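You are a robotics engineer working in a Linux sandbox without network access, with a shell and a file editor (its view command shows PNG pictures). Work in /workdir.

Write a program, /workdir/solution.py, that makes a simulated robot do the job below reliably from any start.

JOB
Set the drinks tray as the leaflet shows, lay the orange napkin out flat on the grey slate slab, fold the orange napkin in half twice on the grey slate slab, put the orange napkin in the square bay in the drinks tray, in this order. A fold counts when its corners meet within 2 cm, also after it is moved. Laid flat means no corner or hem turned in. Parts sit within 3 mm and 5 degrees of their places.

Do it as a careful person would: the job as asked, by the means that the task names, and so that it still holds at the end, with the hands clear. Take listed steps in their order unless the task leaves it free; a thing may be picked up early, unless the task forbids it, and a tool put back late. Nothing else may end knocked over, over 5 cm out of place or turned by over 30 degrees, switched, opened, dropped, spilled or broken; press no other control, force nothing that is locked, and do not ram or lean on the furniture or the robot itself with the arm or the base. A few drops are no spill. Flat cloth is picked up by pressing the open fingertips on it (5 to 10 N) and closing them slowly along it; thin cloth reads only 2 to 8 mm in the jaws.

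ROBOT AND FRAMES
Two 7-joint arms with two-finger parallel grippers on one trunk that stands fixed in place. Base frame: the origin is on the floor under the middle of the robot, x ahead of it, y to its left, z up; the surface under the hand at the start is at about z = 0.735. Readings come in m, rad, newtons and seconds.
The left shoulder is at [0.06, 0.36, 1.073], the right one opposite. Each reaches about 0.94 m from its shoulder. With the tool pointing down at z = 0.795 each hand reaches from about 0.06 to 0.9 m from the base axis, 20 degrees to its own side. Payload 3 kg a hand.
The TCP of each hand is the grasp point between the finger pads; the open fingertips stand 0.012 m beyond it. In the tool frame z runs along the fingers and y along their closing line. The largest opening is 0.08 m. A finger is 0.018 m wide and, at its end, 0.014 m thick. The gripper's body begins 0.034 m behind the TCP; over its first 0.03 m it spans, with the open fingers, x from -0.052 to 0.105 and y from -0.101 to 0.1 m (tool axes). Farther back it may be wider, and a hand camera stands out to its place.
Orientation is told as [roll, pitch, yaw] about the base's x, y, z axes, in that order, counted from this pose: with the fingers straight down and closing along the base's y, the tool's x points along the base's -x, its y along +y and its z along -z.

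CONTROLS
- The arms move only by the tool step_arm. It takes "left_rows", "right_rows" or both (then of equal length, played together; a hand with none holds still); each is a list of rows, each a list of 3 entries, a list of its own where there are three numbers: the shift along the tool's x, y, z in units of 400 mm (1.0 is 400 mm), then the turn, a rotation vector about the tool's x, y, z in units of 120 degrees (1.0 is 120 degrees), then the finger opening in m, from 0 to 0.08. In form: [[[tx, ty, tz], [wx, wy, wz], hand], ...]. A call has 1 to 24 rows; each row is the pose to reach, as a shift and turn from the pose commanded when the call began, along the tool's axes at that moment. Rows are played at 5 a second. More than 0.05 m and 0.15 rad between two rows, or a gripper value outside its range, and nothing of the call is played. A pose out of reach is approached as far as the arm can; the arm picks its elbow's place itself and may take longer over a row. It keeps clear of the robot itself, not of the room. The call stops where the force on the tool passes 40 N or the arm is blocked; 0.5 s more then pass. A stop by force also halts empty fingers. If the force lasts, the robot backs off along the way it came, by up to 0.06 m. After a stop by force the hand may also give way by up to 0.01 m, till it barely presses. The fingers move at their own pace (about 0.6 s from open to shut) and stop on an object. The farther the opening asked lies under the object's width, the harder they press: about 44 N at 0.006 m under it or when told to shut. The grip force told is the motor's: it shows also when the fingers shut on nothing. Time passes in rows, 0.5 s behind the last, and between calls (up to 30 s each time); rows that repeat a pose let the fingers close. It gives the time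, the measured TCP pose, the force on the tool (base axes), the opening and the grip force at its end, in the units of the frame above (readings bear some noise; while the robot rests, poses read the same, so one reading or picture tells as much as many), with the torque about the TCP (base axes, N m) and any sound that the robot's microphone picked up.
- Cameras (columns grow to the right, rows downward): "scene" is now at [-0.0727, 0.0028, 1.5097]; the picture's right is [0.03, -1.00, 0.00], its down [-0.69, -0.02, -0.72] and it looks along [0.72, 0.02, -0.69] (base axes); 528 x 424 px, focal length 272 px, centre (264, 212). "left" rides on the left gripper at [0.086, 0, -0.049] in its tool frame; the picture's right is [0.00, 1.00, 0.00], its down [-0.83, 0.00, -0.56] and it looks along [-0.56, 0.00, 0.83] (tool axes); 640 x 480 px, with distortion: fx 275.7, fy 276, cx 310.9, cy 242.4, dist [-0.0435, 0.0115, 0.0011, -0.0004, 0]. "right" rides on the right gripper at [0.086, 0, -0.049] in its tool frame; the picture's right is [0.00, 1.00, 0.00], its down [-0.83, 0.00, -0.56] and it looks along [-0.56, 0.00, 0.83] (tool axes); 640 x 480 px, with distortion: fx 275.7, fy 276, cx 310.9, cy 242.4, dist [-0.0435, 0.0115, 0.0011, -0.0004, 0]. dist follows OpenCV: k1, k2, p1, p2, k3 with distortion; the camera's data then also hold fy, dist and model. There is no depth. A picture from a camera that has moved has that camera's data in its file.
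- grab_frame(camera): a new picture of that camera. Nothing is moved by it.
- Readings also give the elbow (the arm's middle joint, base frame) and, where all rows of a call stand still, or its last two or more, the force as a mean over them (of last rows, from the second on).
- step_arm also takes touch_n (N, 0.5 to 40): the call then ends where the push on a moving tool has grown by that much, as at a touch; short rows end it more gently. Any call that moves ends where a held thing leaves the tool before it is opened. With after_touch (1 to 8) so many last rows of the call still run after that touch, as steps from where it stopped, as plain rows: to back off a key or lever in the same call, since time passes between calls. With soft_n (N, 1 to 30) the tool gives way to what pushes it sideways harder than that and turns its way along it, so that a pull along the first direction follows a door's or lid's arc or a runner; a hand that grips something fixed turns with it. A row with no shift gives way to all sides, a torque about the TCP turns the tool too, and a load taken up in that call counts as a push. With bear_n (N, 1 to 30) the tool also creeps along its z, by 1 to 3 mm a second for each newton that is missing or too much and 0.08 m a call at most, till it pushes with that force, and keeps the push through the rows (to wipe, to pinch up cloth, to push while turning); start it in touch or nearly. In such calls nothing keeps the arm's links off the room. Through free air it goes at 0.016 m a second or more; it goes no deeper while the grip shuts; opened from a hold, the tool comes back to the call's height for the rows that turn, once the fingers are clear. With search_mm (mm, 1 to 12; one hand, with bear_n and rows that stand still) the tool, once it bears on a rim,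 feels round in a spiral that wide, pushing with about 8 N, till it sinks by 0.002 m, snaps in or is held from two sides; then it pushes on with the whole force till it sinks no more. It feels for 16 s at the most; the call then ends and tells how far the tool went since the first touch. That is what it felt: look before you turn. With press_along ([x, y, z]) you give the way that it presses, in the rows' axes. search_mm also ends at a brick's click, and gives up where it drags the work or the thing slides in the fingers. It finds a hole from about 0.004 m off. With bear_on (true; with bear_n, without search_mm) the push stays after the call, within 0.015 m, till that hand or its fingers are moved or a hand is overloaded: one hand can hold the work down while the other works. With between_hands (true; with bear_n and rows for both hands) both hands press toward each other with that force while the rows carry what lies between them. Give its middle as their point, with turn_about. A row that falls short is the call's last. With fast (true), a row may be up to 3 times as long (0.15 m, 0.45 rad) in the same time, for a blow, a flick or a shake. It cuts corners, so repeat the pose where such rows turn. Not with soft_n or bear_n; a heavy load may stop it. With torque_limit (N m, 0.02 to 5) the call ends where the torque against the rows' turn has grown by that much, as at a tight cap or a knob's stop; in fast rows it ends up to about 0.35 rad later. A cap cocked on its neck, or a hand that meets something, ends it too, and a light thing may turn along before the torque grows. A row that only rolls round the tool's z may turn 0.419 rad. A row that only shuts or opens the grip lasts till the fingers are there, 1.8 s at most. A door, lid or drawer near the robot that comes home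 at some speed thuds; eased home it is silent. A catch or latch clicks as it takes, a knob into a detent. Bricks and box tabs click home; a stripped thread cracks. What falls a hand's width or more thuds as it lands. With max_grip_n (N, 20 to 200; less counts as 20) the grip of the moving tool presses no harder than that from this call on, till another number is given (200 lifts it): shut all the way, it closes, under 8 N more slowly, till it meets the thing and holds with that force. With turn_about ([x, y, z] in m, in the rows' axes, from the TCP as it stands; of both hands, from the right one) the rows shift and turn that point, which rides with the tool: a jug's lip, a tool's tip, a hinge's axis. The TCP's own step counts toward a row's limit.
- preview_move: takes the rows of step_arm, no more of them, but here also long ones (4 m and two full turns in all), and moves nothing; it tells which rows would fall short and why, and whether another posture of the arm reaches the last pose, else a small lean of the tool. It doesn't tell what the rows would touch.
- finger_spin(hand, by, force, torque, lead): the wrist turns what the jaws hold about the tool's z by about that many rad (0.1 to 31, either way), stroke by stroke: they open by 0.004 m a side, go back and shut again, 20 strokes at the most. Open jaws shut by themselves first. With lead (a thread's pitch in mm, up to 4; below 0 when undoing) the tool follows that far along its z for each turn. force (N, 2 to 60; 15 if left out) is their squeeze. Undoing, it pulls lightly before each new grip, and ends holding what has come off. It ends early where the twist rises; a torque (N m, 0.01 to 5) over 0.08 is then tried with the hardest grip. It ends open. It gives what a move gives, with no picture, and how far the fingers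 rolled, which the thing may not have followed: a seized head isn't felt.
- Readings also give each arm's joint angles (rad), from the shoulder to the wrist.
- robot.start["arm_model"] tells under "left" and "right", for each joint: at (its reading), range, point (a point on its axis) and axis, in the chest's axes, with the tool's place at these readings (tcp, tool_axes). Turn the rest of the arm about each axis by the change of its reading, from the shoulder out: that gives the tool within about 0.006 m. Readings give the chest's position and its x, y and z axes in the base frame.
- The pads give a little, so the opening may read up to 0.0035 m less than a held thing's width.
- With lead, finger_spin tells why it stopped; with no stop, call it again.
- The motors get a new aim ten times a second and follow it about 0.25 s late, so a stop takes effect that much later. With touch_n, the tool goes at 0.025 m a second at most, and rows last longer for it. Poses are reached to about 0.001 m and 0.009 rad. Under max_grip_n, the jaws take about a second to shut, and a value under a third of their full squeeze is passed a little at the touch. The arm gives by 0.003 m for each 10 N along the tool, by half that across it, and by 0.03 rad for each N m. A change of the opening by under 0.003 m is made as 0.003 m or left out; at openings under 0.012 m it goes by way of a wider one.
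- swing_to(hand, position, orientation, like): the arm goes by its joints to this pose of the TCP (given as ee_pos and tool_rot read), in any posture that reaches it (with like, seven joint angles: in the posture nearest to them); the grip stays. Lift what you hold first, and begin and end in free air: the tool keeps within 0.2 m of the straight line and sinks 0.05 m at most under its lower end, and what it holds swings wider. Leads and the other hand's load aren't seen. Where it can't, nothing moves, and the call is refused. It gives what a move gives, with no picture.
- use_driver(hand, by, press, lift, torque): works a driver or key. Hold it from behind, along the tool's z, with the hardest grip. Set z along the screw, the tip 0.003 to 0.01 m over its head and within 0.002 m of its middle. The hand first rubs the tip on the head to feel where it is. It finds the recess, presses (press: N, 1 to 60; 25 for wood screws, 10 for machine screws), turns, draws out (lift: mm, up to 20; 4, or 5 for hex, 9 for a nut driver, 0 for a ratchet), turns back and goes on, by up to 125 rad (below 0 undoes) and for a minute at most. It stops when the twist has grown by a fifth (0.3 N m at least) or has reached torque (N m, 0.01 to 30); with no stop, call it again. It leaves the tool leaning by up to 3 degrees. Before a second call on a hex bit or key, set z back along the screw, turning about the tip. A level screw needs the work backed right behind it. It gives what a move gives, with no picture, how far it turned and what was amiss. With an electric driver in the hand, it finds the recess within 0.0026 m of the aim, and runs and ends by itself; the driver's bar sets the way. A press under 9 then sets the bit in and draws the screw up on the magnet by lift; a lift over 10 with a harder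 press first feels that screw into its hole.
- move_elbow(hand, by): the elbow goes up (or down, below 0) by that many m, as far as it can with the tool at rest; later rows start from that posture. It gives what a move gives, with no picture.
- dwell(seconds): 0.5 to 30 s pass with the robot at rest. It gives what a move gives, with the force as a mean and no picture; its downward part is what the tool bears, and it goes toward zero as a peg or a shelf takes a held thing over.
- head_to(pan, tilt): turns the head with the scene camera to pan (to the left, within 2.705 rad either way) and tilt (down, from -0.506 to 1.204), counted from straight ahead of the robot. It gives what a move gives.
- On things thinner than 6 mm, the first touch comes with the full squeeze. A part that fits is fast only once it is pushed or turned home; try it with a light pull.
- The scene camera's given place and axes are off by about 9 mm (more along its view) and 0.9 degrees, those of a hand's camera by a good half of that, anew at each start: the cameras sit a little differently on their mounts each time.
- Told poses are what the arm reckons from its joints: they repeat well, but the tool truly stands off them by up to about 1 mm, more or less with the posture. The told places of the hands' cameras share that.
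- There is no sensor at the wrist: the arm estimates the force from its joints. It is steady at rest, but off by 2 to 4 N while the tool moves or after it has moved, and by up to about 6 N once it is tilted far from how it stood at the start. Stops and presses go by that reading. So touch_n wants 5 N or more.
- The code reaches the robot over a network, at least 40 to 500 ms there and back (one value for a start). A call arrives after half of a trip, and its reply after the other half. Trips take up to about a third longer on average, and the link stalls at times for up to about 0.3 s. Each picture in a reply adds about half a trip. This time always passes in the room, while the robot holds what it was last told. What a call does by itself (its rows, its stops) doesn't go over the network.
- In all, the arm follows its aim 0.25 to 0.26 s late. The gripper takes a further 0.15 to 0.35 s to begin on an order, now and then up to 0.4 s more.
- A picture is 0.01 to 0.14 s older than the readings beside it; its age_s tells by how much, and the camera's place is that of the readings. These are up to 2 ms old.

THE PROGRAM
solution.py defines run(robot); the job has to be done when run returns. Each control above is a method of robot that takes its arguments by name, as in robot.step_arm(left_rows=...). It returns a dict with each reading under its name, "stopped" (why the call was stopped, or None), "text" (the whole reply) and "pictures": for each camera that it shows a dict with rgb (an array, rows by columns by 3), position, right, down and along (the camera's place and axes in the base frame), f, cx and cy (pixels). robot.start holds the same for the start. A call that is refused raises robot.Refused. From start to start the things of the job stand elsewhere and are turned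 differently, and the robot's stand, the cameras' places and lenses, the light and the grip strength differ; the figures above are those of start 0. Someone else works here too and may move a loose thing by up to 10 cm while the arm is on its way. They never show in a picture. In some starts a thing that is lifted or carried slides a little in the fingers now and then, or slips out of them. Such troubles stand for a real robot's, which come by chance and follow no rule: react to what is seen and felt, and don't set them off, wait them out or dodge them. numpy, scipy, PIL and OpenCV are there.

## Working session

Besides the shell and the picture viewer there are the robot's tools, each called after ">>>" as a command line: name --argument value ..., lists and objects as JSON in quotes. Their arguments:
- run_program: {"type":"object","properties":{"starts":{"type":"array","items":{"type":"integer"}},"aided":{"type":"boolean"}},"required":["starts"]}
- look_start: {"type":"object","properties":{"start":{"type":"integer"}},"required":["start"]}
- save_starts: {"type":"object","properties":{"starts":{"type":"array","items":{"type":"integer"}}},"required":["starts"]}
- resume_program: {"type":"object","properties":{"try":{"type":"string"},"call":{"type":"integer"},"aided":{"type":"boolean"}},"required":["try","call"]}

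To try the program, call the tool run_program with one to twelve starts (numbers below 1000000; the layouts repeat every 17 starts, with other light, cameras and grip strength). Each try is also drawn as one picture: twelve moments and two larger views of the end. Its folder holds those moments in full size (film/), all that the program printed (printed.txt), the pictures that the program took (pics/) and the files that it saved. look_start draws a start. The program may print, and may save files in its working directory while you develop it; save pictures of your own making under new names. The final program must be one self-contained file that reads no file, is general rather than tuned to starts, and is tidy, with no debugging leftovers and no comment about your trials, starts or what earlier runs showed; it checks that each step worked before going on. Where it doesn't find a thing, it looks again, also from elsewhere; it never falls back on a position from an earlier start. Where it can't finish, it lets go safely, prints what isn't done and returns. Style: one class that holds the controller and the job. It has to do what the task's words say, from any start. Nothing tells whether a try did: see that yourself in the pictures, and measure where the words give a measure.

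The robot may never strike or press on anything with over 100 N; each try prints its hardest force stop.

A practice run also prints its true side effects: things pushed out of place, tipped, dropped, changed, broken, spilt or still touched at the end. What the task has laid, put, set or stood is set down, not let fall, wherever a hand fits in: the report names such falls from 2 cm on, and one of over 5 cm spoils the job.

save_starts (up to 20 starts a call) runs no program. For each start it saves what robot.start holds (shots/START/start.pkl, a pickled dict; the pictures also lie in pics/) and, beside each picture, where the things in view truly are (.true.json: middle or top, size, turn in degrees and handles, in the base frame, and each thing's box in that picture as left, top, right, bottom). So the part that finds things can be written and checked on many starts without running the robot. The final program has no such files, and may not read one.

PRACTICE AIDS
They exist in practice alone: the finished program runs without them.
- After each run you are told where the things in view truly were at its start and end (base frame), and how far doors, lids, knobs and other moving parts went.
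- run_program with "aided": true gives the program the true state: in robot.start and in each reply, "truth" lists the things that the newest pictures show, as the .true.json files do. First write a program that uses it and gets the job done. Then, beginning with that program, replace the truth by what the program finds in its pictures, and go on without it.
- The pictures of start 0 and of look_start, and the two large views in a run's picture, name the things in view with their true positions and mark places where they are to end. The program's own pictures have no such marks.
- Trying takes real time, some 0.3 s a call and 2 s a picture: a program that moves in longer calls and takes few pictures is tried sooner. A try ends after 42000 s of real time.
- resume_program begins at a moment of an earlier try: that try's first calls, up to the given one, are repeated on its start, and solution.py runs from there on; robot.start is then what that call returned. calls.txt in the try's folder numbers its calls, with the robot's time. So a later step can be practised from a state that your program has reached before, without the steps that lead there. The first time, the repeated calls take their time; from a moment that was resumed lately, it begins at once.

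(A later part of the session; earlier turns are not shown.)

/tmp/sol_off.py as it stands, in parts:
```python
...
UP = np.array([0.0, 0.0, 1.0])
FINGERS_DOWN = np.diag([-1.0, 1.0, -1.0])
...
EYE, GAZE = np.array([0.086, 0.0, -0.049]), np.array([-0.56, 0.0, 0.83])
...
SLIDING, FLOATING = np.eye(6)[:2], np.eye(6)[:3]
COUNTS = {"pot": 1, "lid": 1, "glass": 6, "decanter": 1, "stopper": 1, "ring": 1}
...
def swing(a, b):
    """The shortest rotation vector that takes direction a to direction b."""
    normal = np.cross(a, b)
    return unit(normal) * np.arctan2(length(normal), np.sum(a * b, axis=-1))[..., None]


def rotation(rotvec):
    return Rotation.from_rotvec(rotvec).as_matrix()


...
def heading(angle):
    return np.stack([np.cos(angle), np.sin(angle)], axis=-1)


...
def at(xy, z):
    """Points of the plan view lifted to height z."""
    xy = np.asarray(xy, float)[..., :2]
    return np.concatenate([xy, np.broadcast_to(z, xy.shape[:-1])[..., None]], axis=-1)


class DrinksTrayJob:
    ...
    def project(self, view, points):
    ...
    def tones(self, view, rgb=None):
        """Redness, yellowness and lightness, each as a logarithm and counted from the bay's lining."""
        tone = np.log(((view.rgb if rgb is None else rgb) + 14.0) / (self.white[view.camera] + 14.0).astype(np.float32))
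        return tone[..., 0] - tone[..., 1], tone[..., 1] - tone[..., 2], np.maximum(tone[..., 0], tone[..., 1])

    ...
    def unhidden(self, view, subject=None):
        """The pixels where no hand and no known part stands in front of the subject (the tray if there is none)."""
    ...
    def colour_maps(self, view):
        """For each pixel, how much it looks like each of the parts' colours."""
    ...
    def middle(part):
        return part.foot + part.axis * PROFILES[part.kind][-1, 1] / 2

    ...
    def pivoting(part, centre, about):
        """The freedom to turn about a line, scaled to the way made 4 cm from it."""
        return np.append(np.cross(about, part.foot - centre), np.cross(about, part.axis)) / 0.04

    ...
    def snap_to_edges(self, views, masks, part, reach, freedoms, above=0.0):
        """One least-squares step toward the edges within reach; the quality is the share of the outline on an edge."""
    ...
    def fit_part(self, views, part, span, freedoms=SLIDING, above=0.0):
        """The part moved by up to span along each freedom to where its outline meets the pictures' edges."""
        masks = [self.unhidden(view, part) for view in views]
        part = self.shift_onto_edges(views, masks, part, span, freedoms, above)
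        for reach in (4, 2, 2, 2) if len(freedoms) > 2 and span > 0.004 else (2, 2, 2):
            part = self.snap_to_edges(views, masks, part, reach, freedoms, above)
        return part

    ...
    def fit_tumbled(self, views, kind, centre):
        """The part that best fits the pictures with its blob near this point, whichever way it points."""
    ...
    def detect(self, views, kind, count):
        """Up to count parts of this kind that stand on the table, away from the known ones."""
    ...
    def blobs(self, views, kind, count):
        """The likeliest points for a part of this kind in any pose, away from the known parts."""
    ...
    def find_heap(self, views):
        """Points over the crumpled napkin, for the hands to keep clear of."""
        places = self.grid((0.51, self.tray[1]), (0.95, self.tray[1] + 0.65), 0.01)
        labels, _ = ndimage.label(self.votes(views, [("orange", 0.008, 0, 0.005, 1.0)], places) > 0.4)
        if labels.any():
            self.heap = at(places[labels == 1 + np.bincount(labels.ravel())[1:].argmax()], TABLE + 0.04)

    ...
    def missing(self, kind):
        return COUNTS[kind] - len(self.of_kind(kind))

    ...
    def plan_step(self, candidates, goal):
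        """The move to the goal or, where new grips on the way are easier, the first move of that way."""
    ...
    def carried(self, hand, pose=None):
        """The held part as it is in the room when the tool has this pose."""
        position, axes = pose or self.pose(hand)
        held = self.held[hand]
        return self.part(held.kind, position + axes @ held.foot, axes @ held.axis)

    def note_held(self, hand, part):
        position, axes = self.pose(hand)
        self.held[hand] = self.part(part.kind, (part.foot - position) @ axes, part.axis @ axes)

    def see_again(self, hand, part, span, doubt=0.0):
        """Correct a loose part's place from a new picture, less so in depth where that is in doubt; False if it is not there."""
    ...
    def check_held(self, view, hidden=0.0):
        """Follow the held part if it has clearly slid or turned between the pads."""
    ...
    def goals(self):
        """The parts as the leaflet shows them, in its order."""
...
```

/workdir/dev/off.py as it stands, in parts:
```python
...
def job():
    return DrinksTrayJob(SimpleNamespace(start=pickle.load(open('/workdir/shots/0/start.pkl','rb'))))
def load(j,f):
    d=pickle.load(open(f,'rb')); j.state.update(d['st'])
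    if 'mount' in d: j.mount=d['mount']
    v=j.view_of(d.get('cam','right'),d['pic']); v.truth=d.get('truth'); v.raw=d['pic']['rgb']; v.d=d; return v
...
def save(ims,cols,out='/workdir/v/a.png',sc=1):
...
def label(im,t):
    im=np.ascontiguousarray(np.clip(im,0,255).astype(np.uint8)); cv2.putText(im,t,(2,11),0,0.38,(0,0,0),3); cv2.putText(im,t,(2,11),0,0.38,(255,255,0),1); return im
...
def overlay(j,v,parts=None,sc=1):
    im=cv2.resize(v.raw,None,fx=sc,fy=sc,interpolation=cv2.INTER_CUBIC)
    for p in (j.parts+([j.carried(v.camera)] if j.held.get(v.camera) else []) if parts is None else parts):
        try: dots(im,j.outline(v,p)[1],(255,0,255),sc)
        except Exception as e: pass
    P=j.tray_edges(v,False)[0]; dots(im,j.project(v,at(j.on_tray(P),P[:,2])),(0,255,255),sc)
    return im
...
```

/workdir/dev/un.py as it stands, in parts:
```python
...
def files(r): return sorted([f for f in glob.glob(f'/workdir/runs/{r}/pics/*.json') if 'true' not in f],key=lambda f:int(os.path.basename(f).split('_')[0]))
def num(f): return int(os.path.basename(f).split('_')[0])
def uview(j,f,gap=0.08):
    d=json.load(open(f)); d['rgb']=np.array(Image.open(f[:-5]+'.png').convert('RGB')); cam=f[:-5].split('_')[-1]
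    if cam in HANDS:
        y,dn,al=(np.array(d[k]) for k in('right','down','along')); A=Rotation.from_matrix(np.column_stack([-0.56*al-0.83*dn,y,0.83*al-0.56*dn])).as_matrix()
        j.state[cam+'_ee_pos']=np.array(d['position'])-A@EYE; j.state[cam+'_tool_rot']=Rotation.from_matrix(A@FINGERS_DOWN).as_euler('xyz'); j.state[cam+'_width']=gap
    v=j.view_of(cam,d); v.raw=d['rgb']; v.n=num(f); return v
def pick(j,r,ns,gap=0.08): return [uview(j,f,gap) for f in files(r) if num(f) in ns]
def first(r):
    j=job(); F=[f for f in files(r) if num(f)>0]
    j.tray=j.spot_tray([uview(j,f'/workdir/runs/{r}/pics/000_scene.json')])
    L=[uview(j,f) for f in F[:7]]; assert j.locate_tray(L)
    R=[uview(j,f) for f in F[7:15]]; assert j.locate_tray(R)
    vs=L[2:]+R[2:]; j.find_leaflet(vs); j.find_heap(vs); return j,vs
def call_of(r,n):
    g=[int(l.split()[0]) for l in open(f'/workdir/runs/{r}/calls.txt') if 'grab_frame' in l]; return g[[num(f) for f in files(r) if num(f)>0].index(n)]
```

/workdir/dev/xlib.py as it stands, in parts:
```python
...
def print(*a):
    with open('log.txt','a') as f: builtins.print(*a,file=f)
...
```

View /workdir/v/a.png

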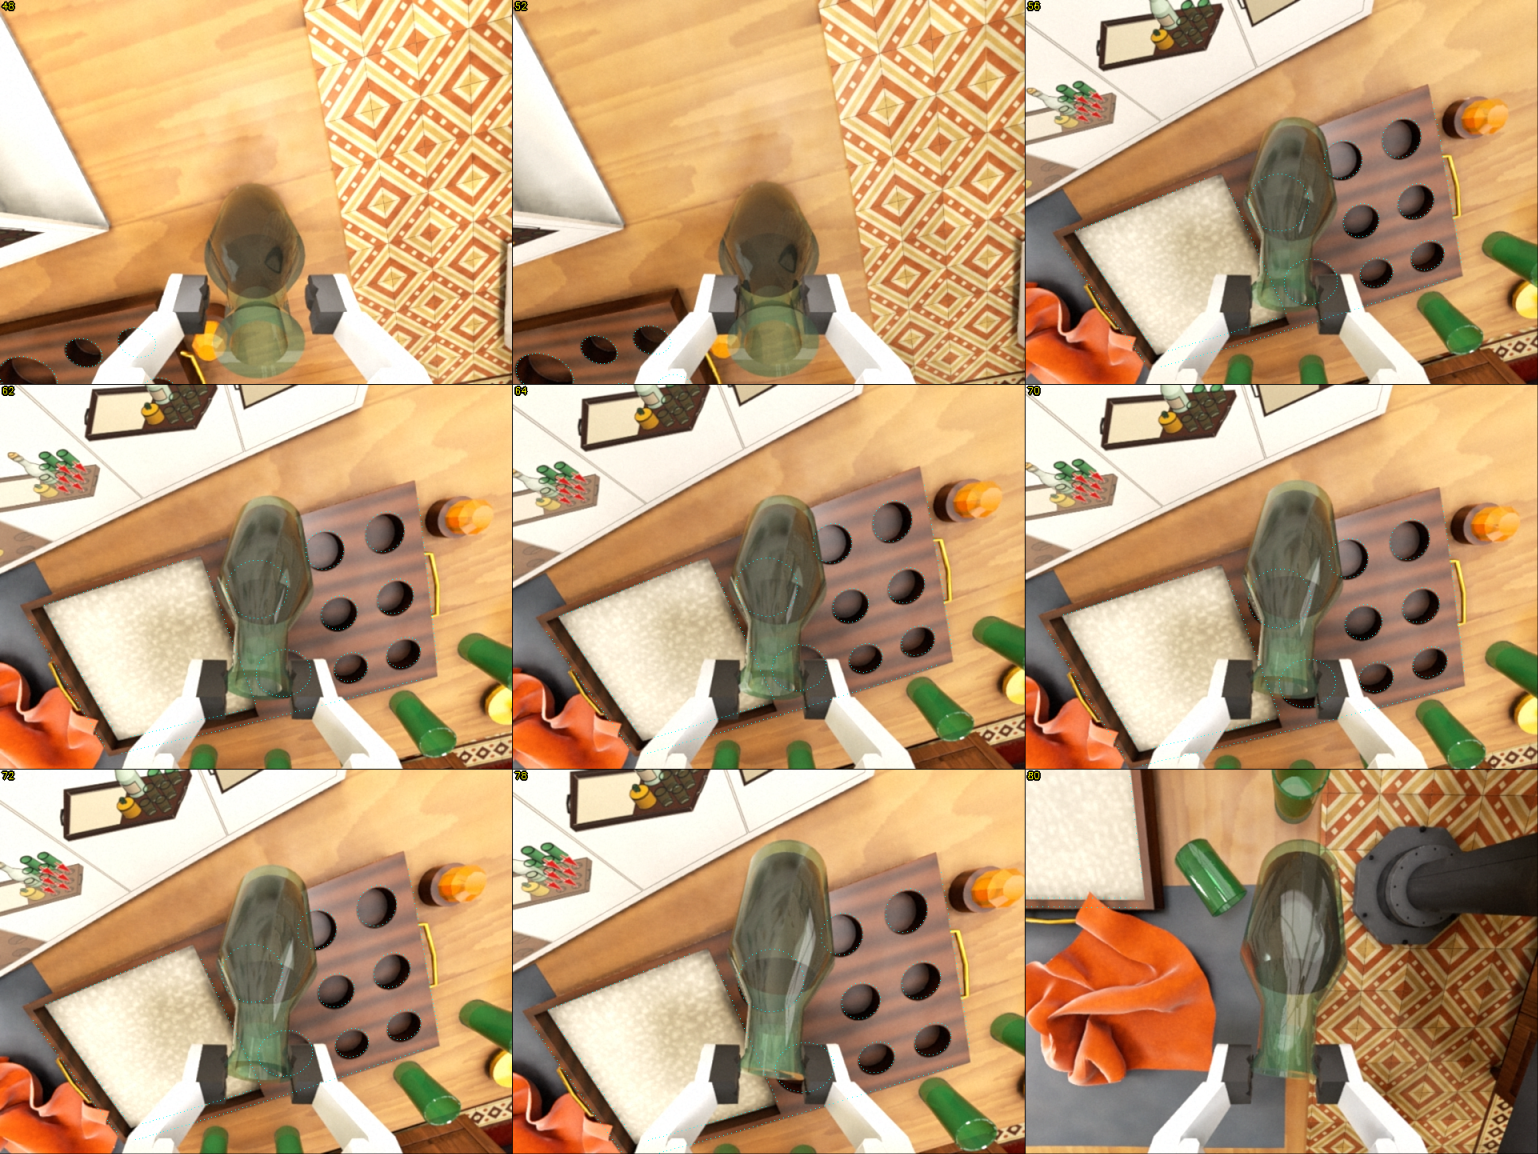

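```bash
cd /workdir; cat > /tmp/a2.py <<'E'
exec(open('/workdir/dev/un.py').read())
r='058_start200'
j,vs=first(r); print(j.tray)
for k in COUNTS:
    j.parts+=j.detect(vs,k,j.missing(k))
for p in j.parts: print(p.kind,p.foot,round(p.quality,2),round(p.vote,2))
pickle.dump({k:getattr(j,k) for k in ('mount','white','tray','parts','leaflet','heap','slab','stage','lanes')},open(f'/workdir/runs/{r}/state.pk','wb'))
F=files(r); ns=[num(f) for f in F][-27:]
V=pick(j,r,ns,0.037)
T={int(l.split()[0]):l.split()[1] for l in open(f'/workdir/runs/{r}/calls.txt') if l[0].isdigit()}
for v in V: print(v.n,v.camera,call_of(r,v.n),T[call_of(r,v.n)],v.tool[0],np.degrees(Rotation.from_matrix(v.tool[1]@FINGERS_DOWN).as_euler('xyz')).round(1))
save([label(overlay(j,v,[]),str(v.n)) for v in V[-20:]],5,sc=0.55)
E
python3 /tmp/a2.py 2>&1 | cut -c1-250; tail -8 runs/058_start200/calls.txt
```

```text
[ 0.7986 -0.1023  1.6025]
pot [ 0.5574 -0.458   0.735 ] 0.92 0.83
lid [ 0.5253 -0.3148  0.735 ] 0.83 0.86
glass [ 0.7223 -0.3563  0.735 ] 0.77 1.01
glass [ 0.6454 -0.2488  0.735 ] 0.72 1.0
glass [ 0.6139 -0.3839  0.735 ] 0.72 0.99
glass [ 0.5379 -0.0161  0.735 ] 0.76 0.92
glass [ 0.6449 -0.1365  0.735 ] 0.73 0.91
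glass [0.6151 0.0085 0.735 ] 0.74 0.84
decanter [ 0.8407 -0.405   0.735 ] 0.72 0.85
stopper [ 0.7523 -0.5     0.735 ] 0.92 0.84
ring [ 0.7378 -0.4414  0.735 ] 0.92 0.58
151 left 125 273.2 [ 0.6777 -0.1105  0.9504] [ 0.2  7.9 -0. ]
153 left 127 274.7 [ 0.6778 -0.1105  0.9505] [ 0.2  7.9 -0. ]
156 left 130 282.3 [ 0.7287 -0.0427  0.9413] [   0.    25.8 -179.7]
159 left 132 285.0 [ 0.5989 -0.0023  0.9405] [   0.    25.8 -179.7]
163 right 136 298.7 [ 0.659  -0.1228  0.9809] [ 0.1  8.3 -0. ]
166 right 138 301.9 [ 0.6401 -0.3827  0.9804] [-0.1  8.4  0. ]
168 right 140 306.4 [ 0.7397 -0.2823  0.9802] [ 0.   5.3 89.9]
170 right 142 311.1 [ 0.728  -0.1418  0.9393] [   0.3   25.6 -179.8]
172 right 144 314.4 [ 0.5885 -0.3721  0.9497] [  0.2  25.9 179.7]
174 right 146 317.5 [ 0.7891 -0.4015  0.9592] [  -0.1   28.1 -179.9]
177 right 148 324.2 [ 0.78   -0.003   0.9394] [ -0.5  34.1 134.4]
179 right 150 328.5 [ 0.7757 -0.0946  0.9277] [-0.4 -5.9 60.1]
181 right 152 333.4 [ 0.7431 -0.0163  0.9269] [ -0.   -5.8 -15. ]
184 right 154 344.2 [ 0.8016 -0.0422  0.8423] [-2.1 -4.3  0.1]
187 right 157 347.9 [ 0.8019 -0.0401  0.8056] [-2.3 -4.   0.2]
190 right 160 351.1 [ 0.8029 -0.0415  0.8054] [-2.3 -3.9  0.2]
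192 right 162 356.9 [ 0.56   -0.1532  0.8158] [-0.2 -5.2 22.5]
203 left 171 384.1 [0.6149 0.0097 0.821 ] [  0.3 -27.7 -82.6]
206 left 174 387.5 [0.6146 0.0067 0.7869] [  0.3 -27.7 -82.6]
209 left 177 390.9 [0.6156 0.0062 0.7857] [ -0.3 -27.6 -82.3]
212 left 180 398.2 [0.8583 0.0069 0.8286] [ -0.3 -27.6  -7.4]
218 left 185 419.4 [0.8591 0.0071 0.8055] [ -0.4 -25.6  -4.9]
220 left 187 421.7 [0.8628 0.0061 0.8276] [ -0.4 -25.5  -6.4]
225 left 192 438.1 [0.8602 0.0075 0.8129] [ -0.4 -25.   -6.4]
231 left 197 451.0 [0.5915 0.0596 0.8146] [ -0.3 -16.4 -74.9]
236 left 202 457.3 [0.5921 0.0591 0.815 ] [ -0.4 -16.6 -74.9]
241 left 207 463.7 [0.5921 0.0593 0.8157] [ -0.1 -16.3 -75.3]
209 466.0 s step_arm
210 468.0 s step_arm
211 470.4 s step_arm
212 472.9 s step_arm
213 474.5 s step_arm
214 475.8 s step_arm
215 482.1 s step_arm
216 484.0 s step_arm
```

View /workdir/v/a.png

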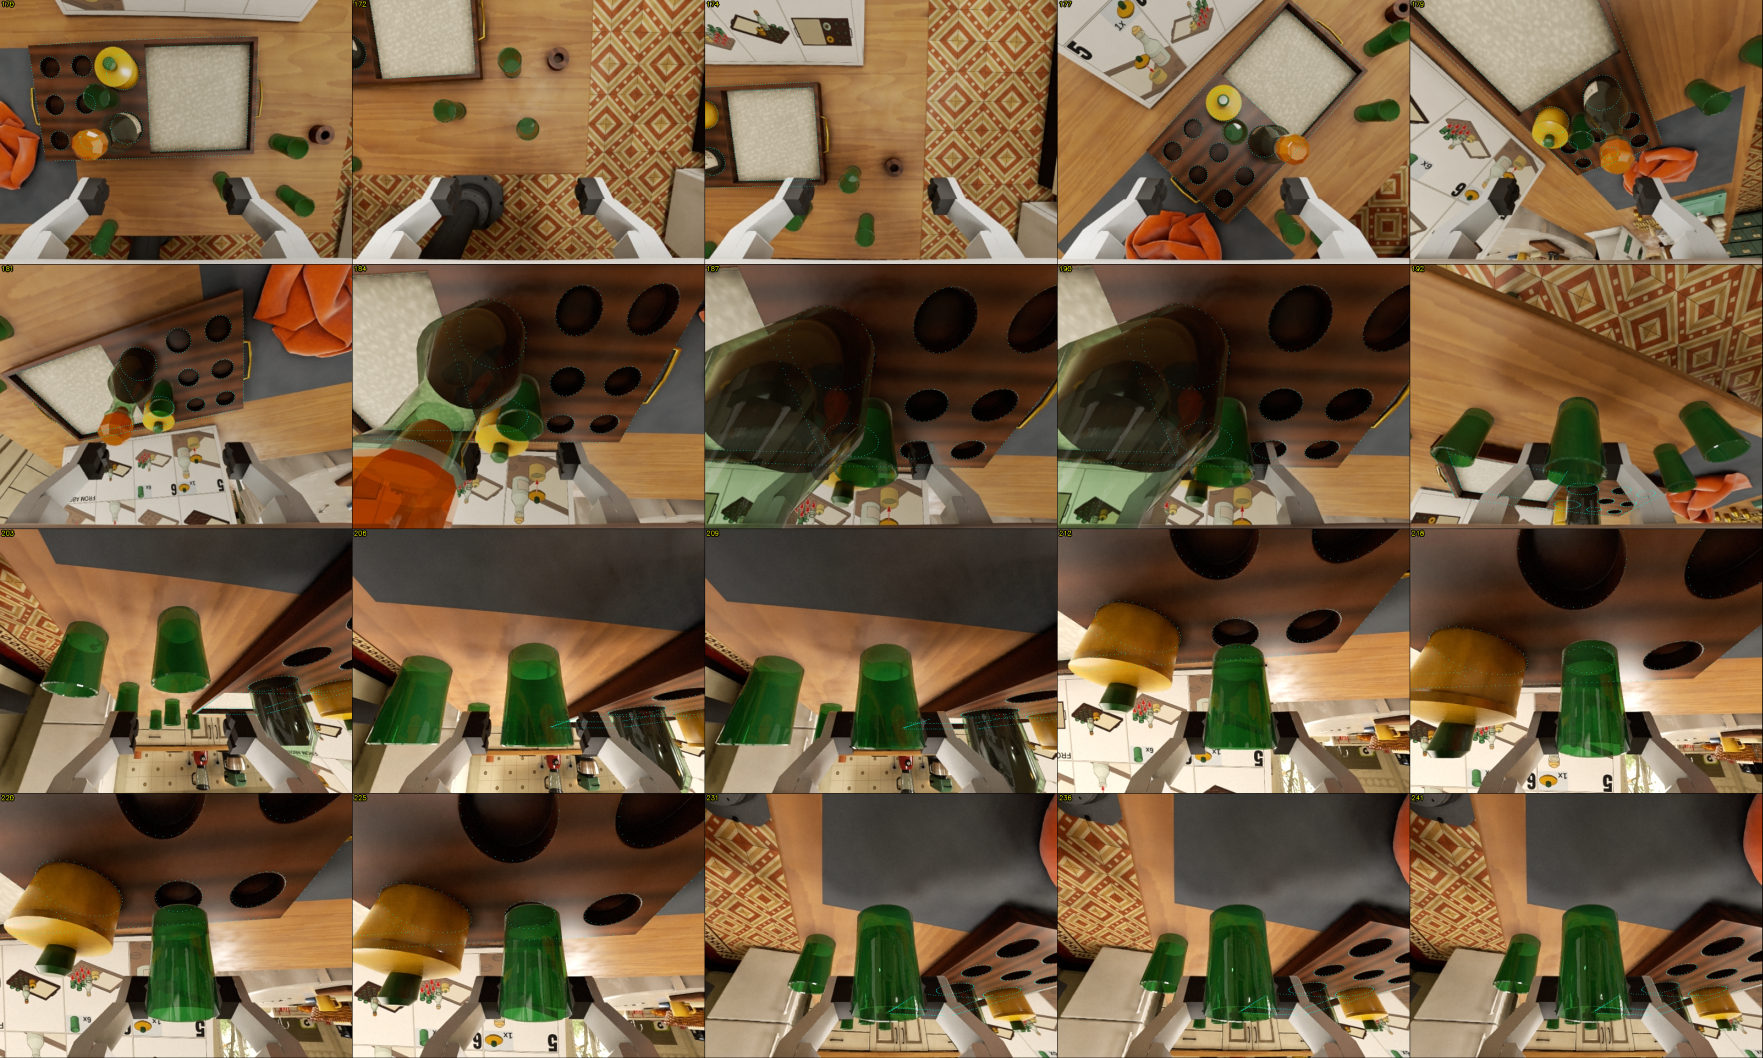

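```bash
cd /workdir; cat > /tmp/a3.py <<'E'
exec(open('/workdir/dev/un.py').read())
def setup(r):
    j=job(); j.__dict__.update(pickle.load(open(f'/workdir/runs/{r}/state.pk','rb'))); return j
def one(j,r,n,gap): return pick(j,r,[n],gap)[0]
def tilt(p): return round(float(np.degrees(np.arccos(p.axis[2]))),1)
r='058_start200'; j=setup(r)
part=[p for p in j.parts if abs(p.foot[1]-0.0085)<0.002][0]
j.parts=[p for p in j.parts if p.kind=='glass' and p is not part and abs(p.foot[1]+0.1365)>0.002]+j.goals()[:4]
ims=[]
for n,gap,span,doubt in ((203,.053,.007,0),(206,.053,.004,.6),(209,.036,.003,.8)):
    v=one(j,r,n,gap); j.look=lambda h:v; print(n,j.see_again('left',part,span,doubt),part.foot)
ims.append(label(overlay(j,v,[part]),str(n)))
j.note_held('left',part); print('held',j.held['left'].foot,j.held['left'].axis)
for n,hid in ((212,0),(218,.013),(220,0),(225,.013),(231,0)):
    v=one(j,r,n,.036); b=j.carried('left'); q=j.fit_part([v],b,0.0005,v.tool[1].T[1:2]@FLOATING,hid).quality
    j.check_held(v,hid); c=j.carried('left'); print(n,'still',round(q,2),b.foot,tilt(b),'->',c.foot,tilt(c),j.held['left'].foot, 'seat',j.goals()[4].foot)
    ims.append(label(overlay(j,v,[c]),str(n)))
ims=[cv2.resize(i[150:440,190:440],None,fx=2,fy=2,interpolation=cv2.INTER_CUBIC) for i in ims]
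save(ims,3)
E
python3 /tmp/a3.py 2>&1 | cut -c1-250; sed -n 178,200p runs/058_start200/calls.txt | tr '\n' ';'
```

```text
203 True [0.6157 0.0063 0.735 ]
206 True [0.6157 0.006  0.735 ]
209 True [0.6158 0.0059 0.735 ]
held [0.0232 0.0004 0.0451] [-0.4633 -0.0047 -0.8862]
212 still 0.67 [0.8586 0.007  0.7778] 0.0 -> [0.8586 0.007  0.7778] 0.0 [0.0232 0.0004 0.0451] seat [0.8592 0.0057 0.744 ]
218 still 0.42 [0.8578 0.0073 0.7548] 2.0 -> [0.8578 0.0073 0.7548] 2.0 [0.0232 0.0004 0.0451] seat [0.8592 0.0057 0.744 ]
220 still 0.35 [0.8613 0.0063 0.7769] 2.1 -> [0.8613 0.0063 0.7769] 2.1 [0.0232 0.0004 0.0451] seat [0.8592 0.0057 0.744 ]
225 still 0.43 [0.8583 0.0078 0.7622] 2.6 -> [0.8555 0.0081 0.7655] 4.3 [0.0244 0.0004 0.0409] seat [0.8592 0.0057 0.744 ]
231 still 0.46 [0.5886 0.0711 0.7685] 12.9 -> [0.5886 0.0711 0.7685] 12.9 [0.0244 0.0004 0.0409] seat [0.8592 0.0057 0.744 ]
178 393.1 s step_arm;179 398.0 s step_arm;180 398.2 s grab_frame;181 399.6 s step_arm;182 400.6 s step_arm;183 402.1 s step_arm;184 419.2 s step_arm;185 419.4 s grab_frame;186 421.5 s step_arm;187 421.7 s grab_frame;188 423.0 s step_arm;189 423.9 s step_arm;190 425.1 s step_arm;191 437.9 s step_arm;192 438.1 s grab_frame;193 440.3 s step_arm;194 442.1 s step_arm;195 444.0 s step_arm;196 450.8 s step_arm;197 451.0 s grab_frame;198 452.3 s step_arm;199 453.2 s step_arm;200 455.2 s step_arm;
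```

View /workdir/v/a.png

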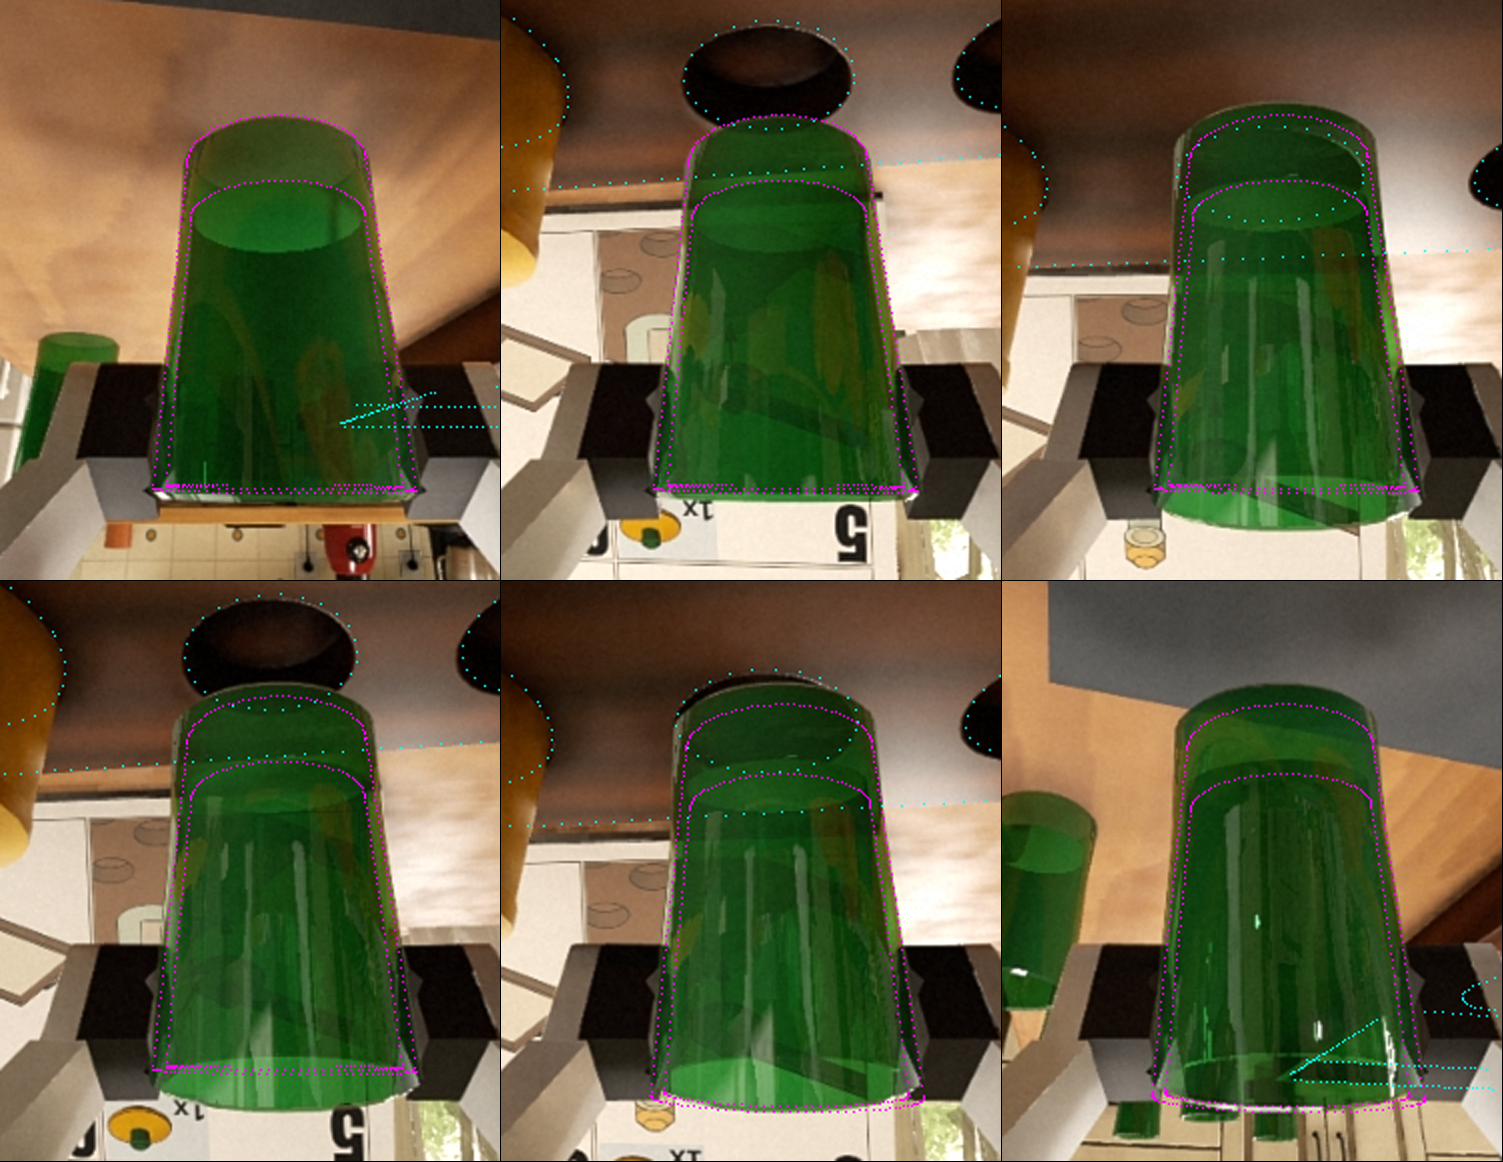

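```bash
cd /workdir; cat >> dev/un.py <<'E'
def setup(r):
    j=job(); j.__dict__.update(pickle.load(open(f'/workdir/runs/{r}/state.pk','rb'))); return j
def one(j,r,n,gap=0.08): return pick(j,r,[n],gap)[0]
def tilt(p): return round(float(np.degrees(np.arccos(p.axis[2]))),1)
E
cat > /tmp/a4.py <<'E'
exec(open('/workdir/dev/un.py').read())
r='058_start199'; j=setup(r)
S=pick(j,r,[92,95,97,99,102,107,109,111,114,116,118]); j.parts=[]
j.find_heap(S)
for k in COUNTS: j.parts+=j.detect(S,k,j.missing(k))
print([(p.kind,p.foot.round(3).tolist()) for p in j.parts])
for k in ('glass','decanter'): print(k,j.blobs(S,k,3))
ims=[]
for ns in ([124,126,129],[131,133,136],[142,147,149]):
    V=pick(j,r,ns); print(ns,[ (v.tool[0]+v.tool[1]@(EYE+0.25*GAZE)).round(3) for v in V])
    ims+=[label(v.raw,str(v.n)) for v in V]
save(ims,3,sc=0.7)
E
python3 /tmp/a4.py 2>&1 | cut -c1-450
```

```text
[('pot', [0.651, -0.459, 0.735]), ('lid', [0.568, -0.412, 0.735]), ('glass', [0.568, -0.121, 0.735]), ('glass', [0.534, -0.022, 0.735]), ('glass', [0.605, -0.292, 0.735]), ('glass', [0.655, -0.38, 0.735]), ('glass', [0.564, -0.214, 0.735]), ('stopper', [0.808, -0.366, 0.735])]
glass [array([0.607 , 0.0526, 0.753 ]), array([ 0.505 , -0.0104,  0.753 ]), array([0.553 , 0.1636, 0.764 ])]
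decanter [array([0.547 , 0.1186, 0.773 ]), array([0.586 , 0.2416, 0.762 ]), array([0.829 , 0.2326, 0.762 ])]
[124, 126, 129] [array([0.607, 0.053, 0.755]), array([0.606, 0.054, 0.754]), array([0.607, 0.055, 0.754])]
[131, 133, 136] [array([0.547, 0.116, 0.773]), array([0.546, 0.117, 0.775]), array([0.546, 0.117, 0.775])]
[142, 147, 149] [array([0.544, 0.068, 0.656]), array([0.69 , 0.029, 0.819]), array([ 0.689, -0.125,  0.814])]
```

View /workdir/v/a.png

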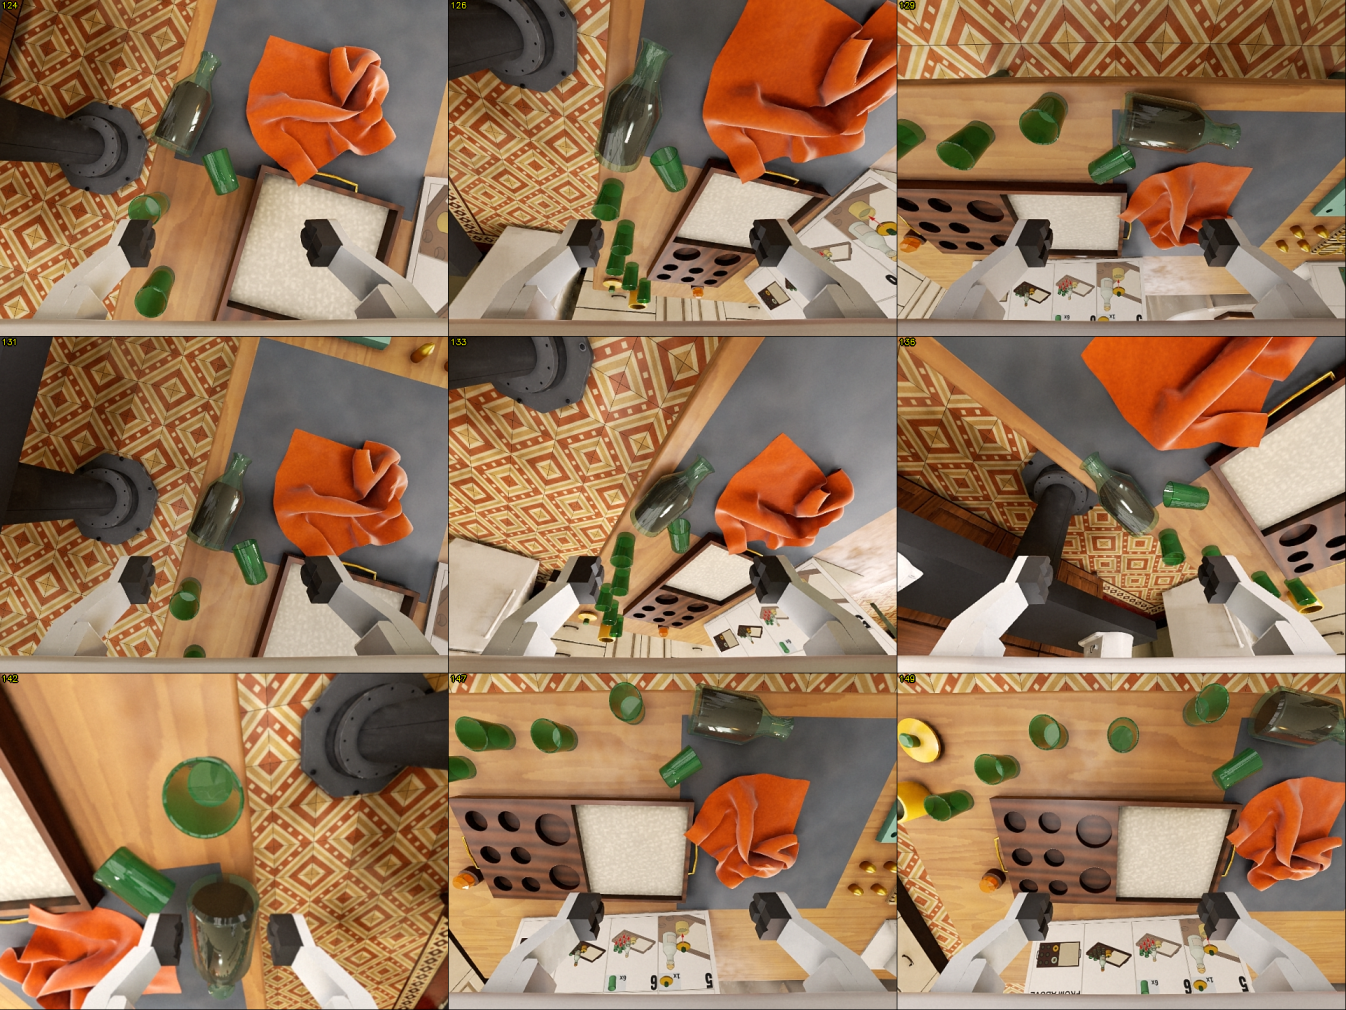

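```bash
cd /workdir; cat > /tmp/a5.py <<'E'
exec(open('/workdir/dev/un.py').read())
r='058_start199'; j=setup(r)
S=pick(j,r,[92,95,97,99,102,107,109,111,114,116,118]); j.parts=[]
j.find_heap(S)
for k in COUNTS: j.parts+=j.detect(S,k,j.missing(k))
g=j.fit_tumbled(pick(j,r,[124,126,129]),'glass',np.array([0.607,0.0526,0.753])); j.parts.append(g); print(g)
V=pick(j,r,[131,133,136])
d=j.fit_tumbled(V,'decanter',np.array([0.547,0.1186,0.773])); j.parts.append(d); print(d)
pickle.dump(j.parts,open('/tmp/p199.pk','wb'))
pl=j.plan_step([d],j.goals()[0]); print(pl.hand,pl.cost,pl.total,np.degrees([pl.pitch,pl.take,pl.put]),pl.goal.foot,pl.goal.axis)
ims=[]
import copy
for n in (142,194,246,296,347,350,403,406,454,457,505,508,511):
    v=one(j,r,n,0.043); p=copy.deepcopy(d)
    fr=np.vstack([SLIDING,j.pivoting(p,j.middle(p),UP)]); s=j.fit_part([v],p,0.007,fr,0.0)
    print(n,call_of(r,n),v.tool[0],np.degrees(Rotation.from_matrix(v.tool[1]@FINGERS_DOWN).as_euler('xyz')).round(1),round(s.quality,2),s.foot)
    ims.append(label(overlay(j,v,[s]),str(n)))
save(ims[:1]+ims[3:4]+ims[4:],4,sc=0.6)
E
python3 /tmp/a5.py 2>&1 | cut -c1-250
```

```text
namespace(kind='glass', foot=array([0.624 , 0.0219, 0.7514]), axis=array([-0.5774,  0.8163,  0.014 ]), seat=None, quality=np.float64(0.7784552845528455), vote=np.float32(0.9062779))
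namespace(kind='decanter', foot=array([0.5533, 0.1441, 0.7626]), axis=array([-0.2184, -0.9759,  0.0006]), seat=None, quality=np.float64(0.5264270613107822), vote=np.float32(0.8521915))
right 1.089860054457529 3.7326875217218585 [95.  82.5  0. ] [ 0.804  -0.0314  0.772 ] [-1. -0.  0.]
142 117 [0.5331 0.0361 0.8196] [-2.   7.3 80.5] 0.4 [0.5538 0.1414 0.7626]
194 163 [0.5109 0.1104 0.9021] [-17.    9.3 141.5] 0.45 [0.5436 0.1388 0.7626]
246 210 [0.5331 0.0353 0.8202] [-2.3  5.3 79.8] 0.41 [0.5477 0.138  0.7626]
296 257 [0.5446 0.1664 0.8267] [-10.9  27.5  79.6] 0.45 [0.5506 0.1365 0.7626]
347 304 [0.5322 0.0366 0.8194] [-2.1  7.1 80. ] 0.36 [0.5542 0.1414 0.7626]
350 307 [0.5274 0.0294 0.7657] [-5.1  7.3 76.3] 0.55 [0.5625 0.138  0.7626]
403 357 [0.5511 0.1637 0.8287] [-11.3  24.   73.5] 0.41 [0.5427 0.1378 0.7626]
406 360 [0.5543 0.1623 0.7714] [-13.1  23.8  74.6] 0.53 [0.552  0.1417 0.7626]
454 406 [0.5549 0.1676 0.824 ] [-11.4  21.7  74.3] 0.47 [0.553  0.1434 0.7626]
457 409 [0.5502 0.1698 0.7661] [-16.8  21.3  77.9] 0.58 [0.552  0.1418 0.7626]
505 455 [0.5459 0.1645 0.8241] [-9.9 25.3 79. ] 0.42 [0.5534 0.1436 0.7626]
508 458 [0.5497 0.1701 0.7708] [-9.9 25.3 79.5] 0.46 [0.5423 0.144  0.7626]
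511 461 [0.5561 0.1648 0.7715] [-3.2 25.4 76.5] 0.41 [0.5439 0.141  0.7626]
```

View /workdir/v/a.png

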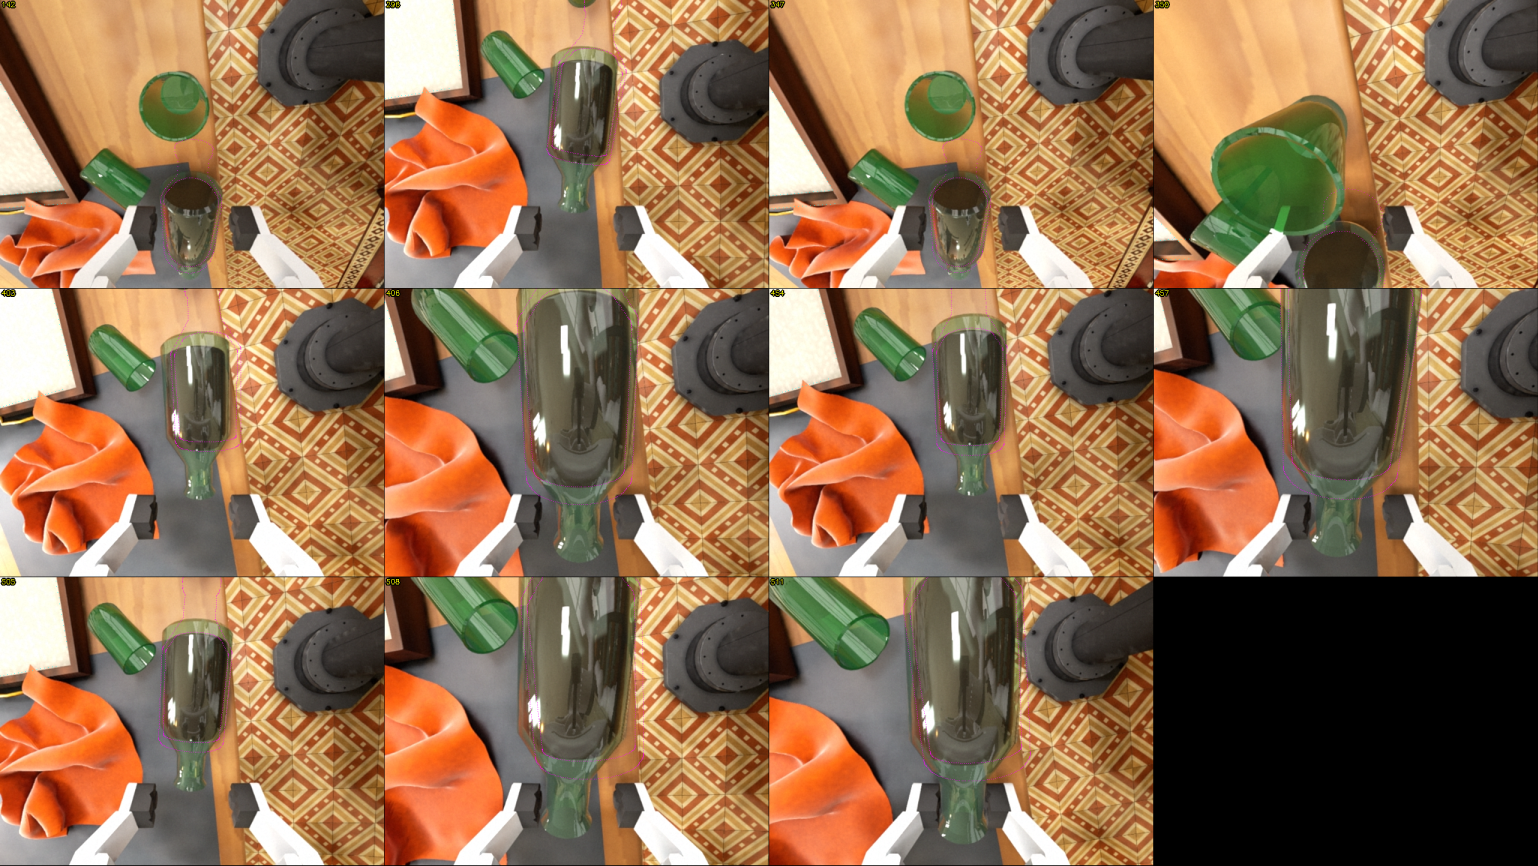

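```bash
cd /workdir
cat > /tmp/a6.py <<'E'
exec(open('/workdir/dev/un.py').read())
r='058_start199'; j=setup(r); j.parts=[p for p in pickle.load(open('/tmp/p199.pk','rb')) if p.kind!='decanter']
F=files(r)
# inspections: left views whose gaze point is near the decanter
out=[]
for f in F:
    if num(f)>100:
        v=uview(j,f); g=v.tool[0]+v.tool[1]@(EYE+0.25*GAZE)
        if 0.74<g[2]<0.79: out.append((v.n,g.round(3).tolist()))
print(out)
V=pick(j,r,[131,133,136]); masks=[j.unhidden(v,j.part('decanter',[.547,.118,.76])) for v in V]
def refined(part, reaches):
    for reach in reaches:
        tilts = [j.pivoting(part, j.middle(part), about) for about in rotation(swing(UP, part.axis)).T[:2]]
        part = j.snap_to_edges(V, masks, part, reach, np.vstack([FLOATING, tilts]))
    return part
best=None
for yaw in (1.3,1.4,1.5):
  for y in (0.065,0.075):
    p=refined(j.part('decanter',[.54,y,.763],at(heading(yaw),0.)),(6,4,4,3,2,2,2)); print(yaw,y,p.foot,p.axis,round(p.quality,2))
    if best is None or p.quality>best.quality: best=p
ims=[]
for v in V:
    c=j.project(v,j.middle(best)[None])[0].astype(int); sl=np.s_[max(0,c[1]-90):c[1]+90,c[0]-90:c[0]+90]
    m=j.colour_maps(v)
    ims+=[cv2.resize(i[sl],None,fx=2,fy=2) for i in (overlay(j,v,[best]),255*m['wine'],255*m['green'],128+600*j.tones(v)[0])]
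save(ims,4)
E
python3 /tmp/a6.py 2>&1 | cut -c1-1900
```

```text
[(102, [0.619, -0.03, 0.776]), (114, [0.75, -0.169, 0.773]), (116, [0.609, -0.399, 0.785]), (124, [0.607, 0.053, 0.755]), (126, [0.606, 0.054, 0.754]), (129, [0.607, 0.055, 0.754]), (131, [0.547, 0.116, 0.773]), (133, [0.546, 0.117, 0.775]), (136, [0.546, 0.117, 0.775]), (154, [0.749, -0.07, 0.774]), (156, [0.619, -0.029, 0.775]), (167, [0.749, -0.169, 0.774]), (169, [0.609, -0.4, 0.785]), (177, [0.602, 0.057, 0.753]), (179, [0.603, 0.057, 0.754]), (181, [0.604, 0.058, 0.755]), (184, [0.547, 0.119, 0.774]), (186, [0.545, 0.12, 0.774]), (188, [0.546, 0.12, 0.775]), (194, [0.517, 0.165, 0.744]), (205, [0.75, -0.068, 0.775]), (207, [0.619, -0.029, 0.775]), (219, [0.749, -0.17, 0.774]), (221, [0.608, -0.399, 0.783]), (229, [0.604, 0.053, 0.754]), (231, [0.606, 0.054, 0.754]), (233, [0.607, 0.054, 0.755]), (235, [0.546, 0.117, 0.774]), (238, [0.546, 0.116, 0.774]), (240, [0.546, 0.117, 0.775]), (256, [0.748, -0.07, 0.775]), (258, [0.618, -0.029, 0.774]), (269, [0.749, -0.169, 0.773]), (271, [0.608, -0.399, 0.784]), (279, [0.605, 0.057, 0.753]), (281, [0.602, 0.057, 0.754]), (283, [0.604, 0.057, 0.755]), (288, [0.538, 0.08, 0.772]), (290, [0.537, 0.078, 0.774]), (292, [0.539, 0.077, 0.775]), (309, [0.75, -0.069, 0.775]), (311, [0.619, -0.03, 0.775]), (322, [0.748, -0.169, 0.774]), (324, [0.609, -0.399, 0.783]), (330, [0.603, 0.057, 0.752]), (332, [0.602, 0.057, 0.755]), (334, [0.604, 0.058, 0.754]), (337, [0.546, 0.116, 0.773]), (339, [0.547, 0.117, 0.775]), (341, [0.545, 0.117, 0.774]), (363, [0.749, -0.07, 0.775]), (365, [0.618, -0.029, 0.775]), (376, [0.749, -0.168, 0.773]), (378, [0.609, -0.4, 0.786]), (385, [0.604, 0.056, 0.754]), (387, [0.603, 0.057, 0.755]), (390, [0.604, 0.057, 0.755]), (394, [0.537, 0.077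, 0.775]), (396, [0.538, 0.078, 0.774]), (398, [0.538, 0.079, 0.775]), (416, [0.749, -0.071, 0.775]), (418, [0.619, -0.027, 0.776]), (429, [0.748, -0.169, 0.774]),
1.3 0.065 [0.538  0.0637 0.7627] [ 0.2542  0.9671 -0.0088] 0.42
1.3 0.075 [0.5392 0.072  0.7629] [ 0.2585  0.9659 -0.0158] 0.35
1.4 0.065 [0.5387 0.0648 0.762 ] [0.178  0.9837 0.0272] 0.48
1.4 0.075 [0.5402 0.0724 0.7627] [0.1614 0.9869 0.0068] 0.4
1.5 0.065 [0.5399 0.0653 0.7624] [0.062  0.9981 0.0045] 0.46
1.5 0.075 [0.5416 0.0746 0.7642] [0.0252 0.9997 0.0014] 0.44
```

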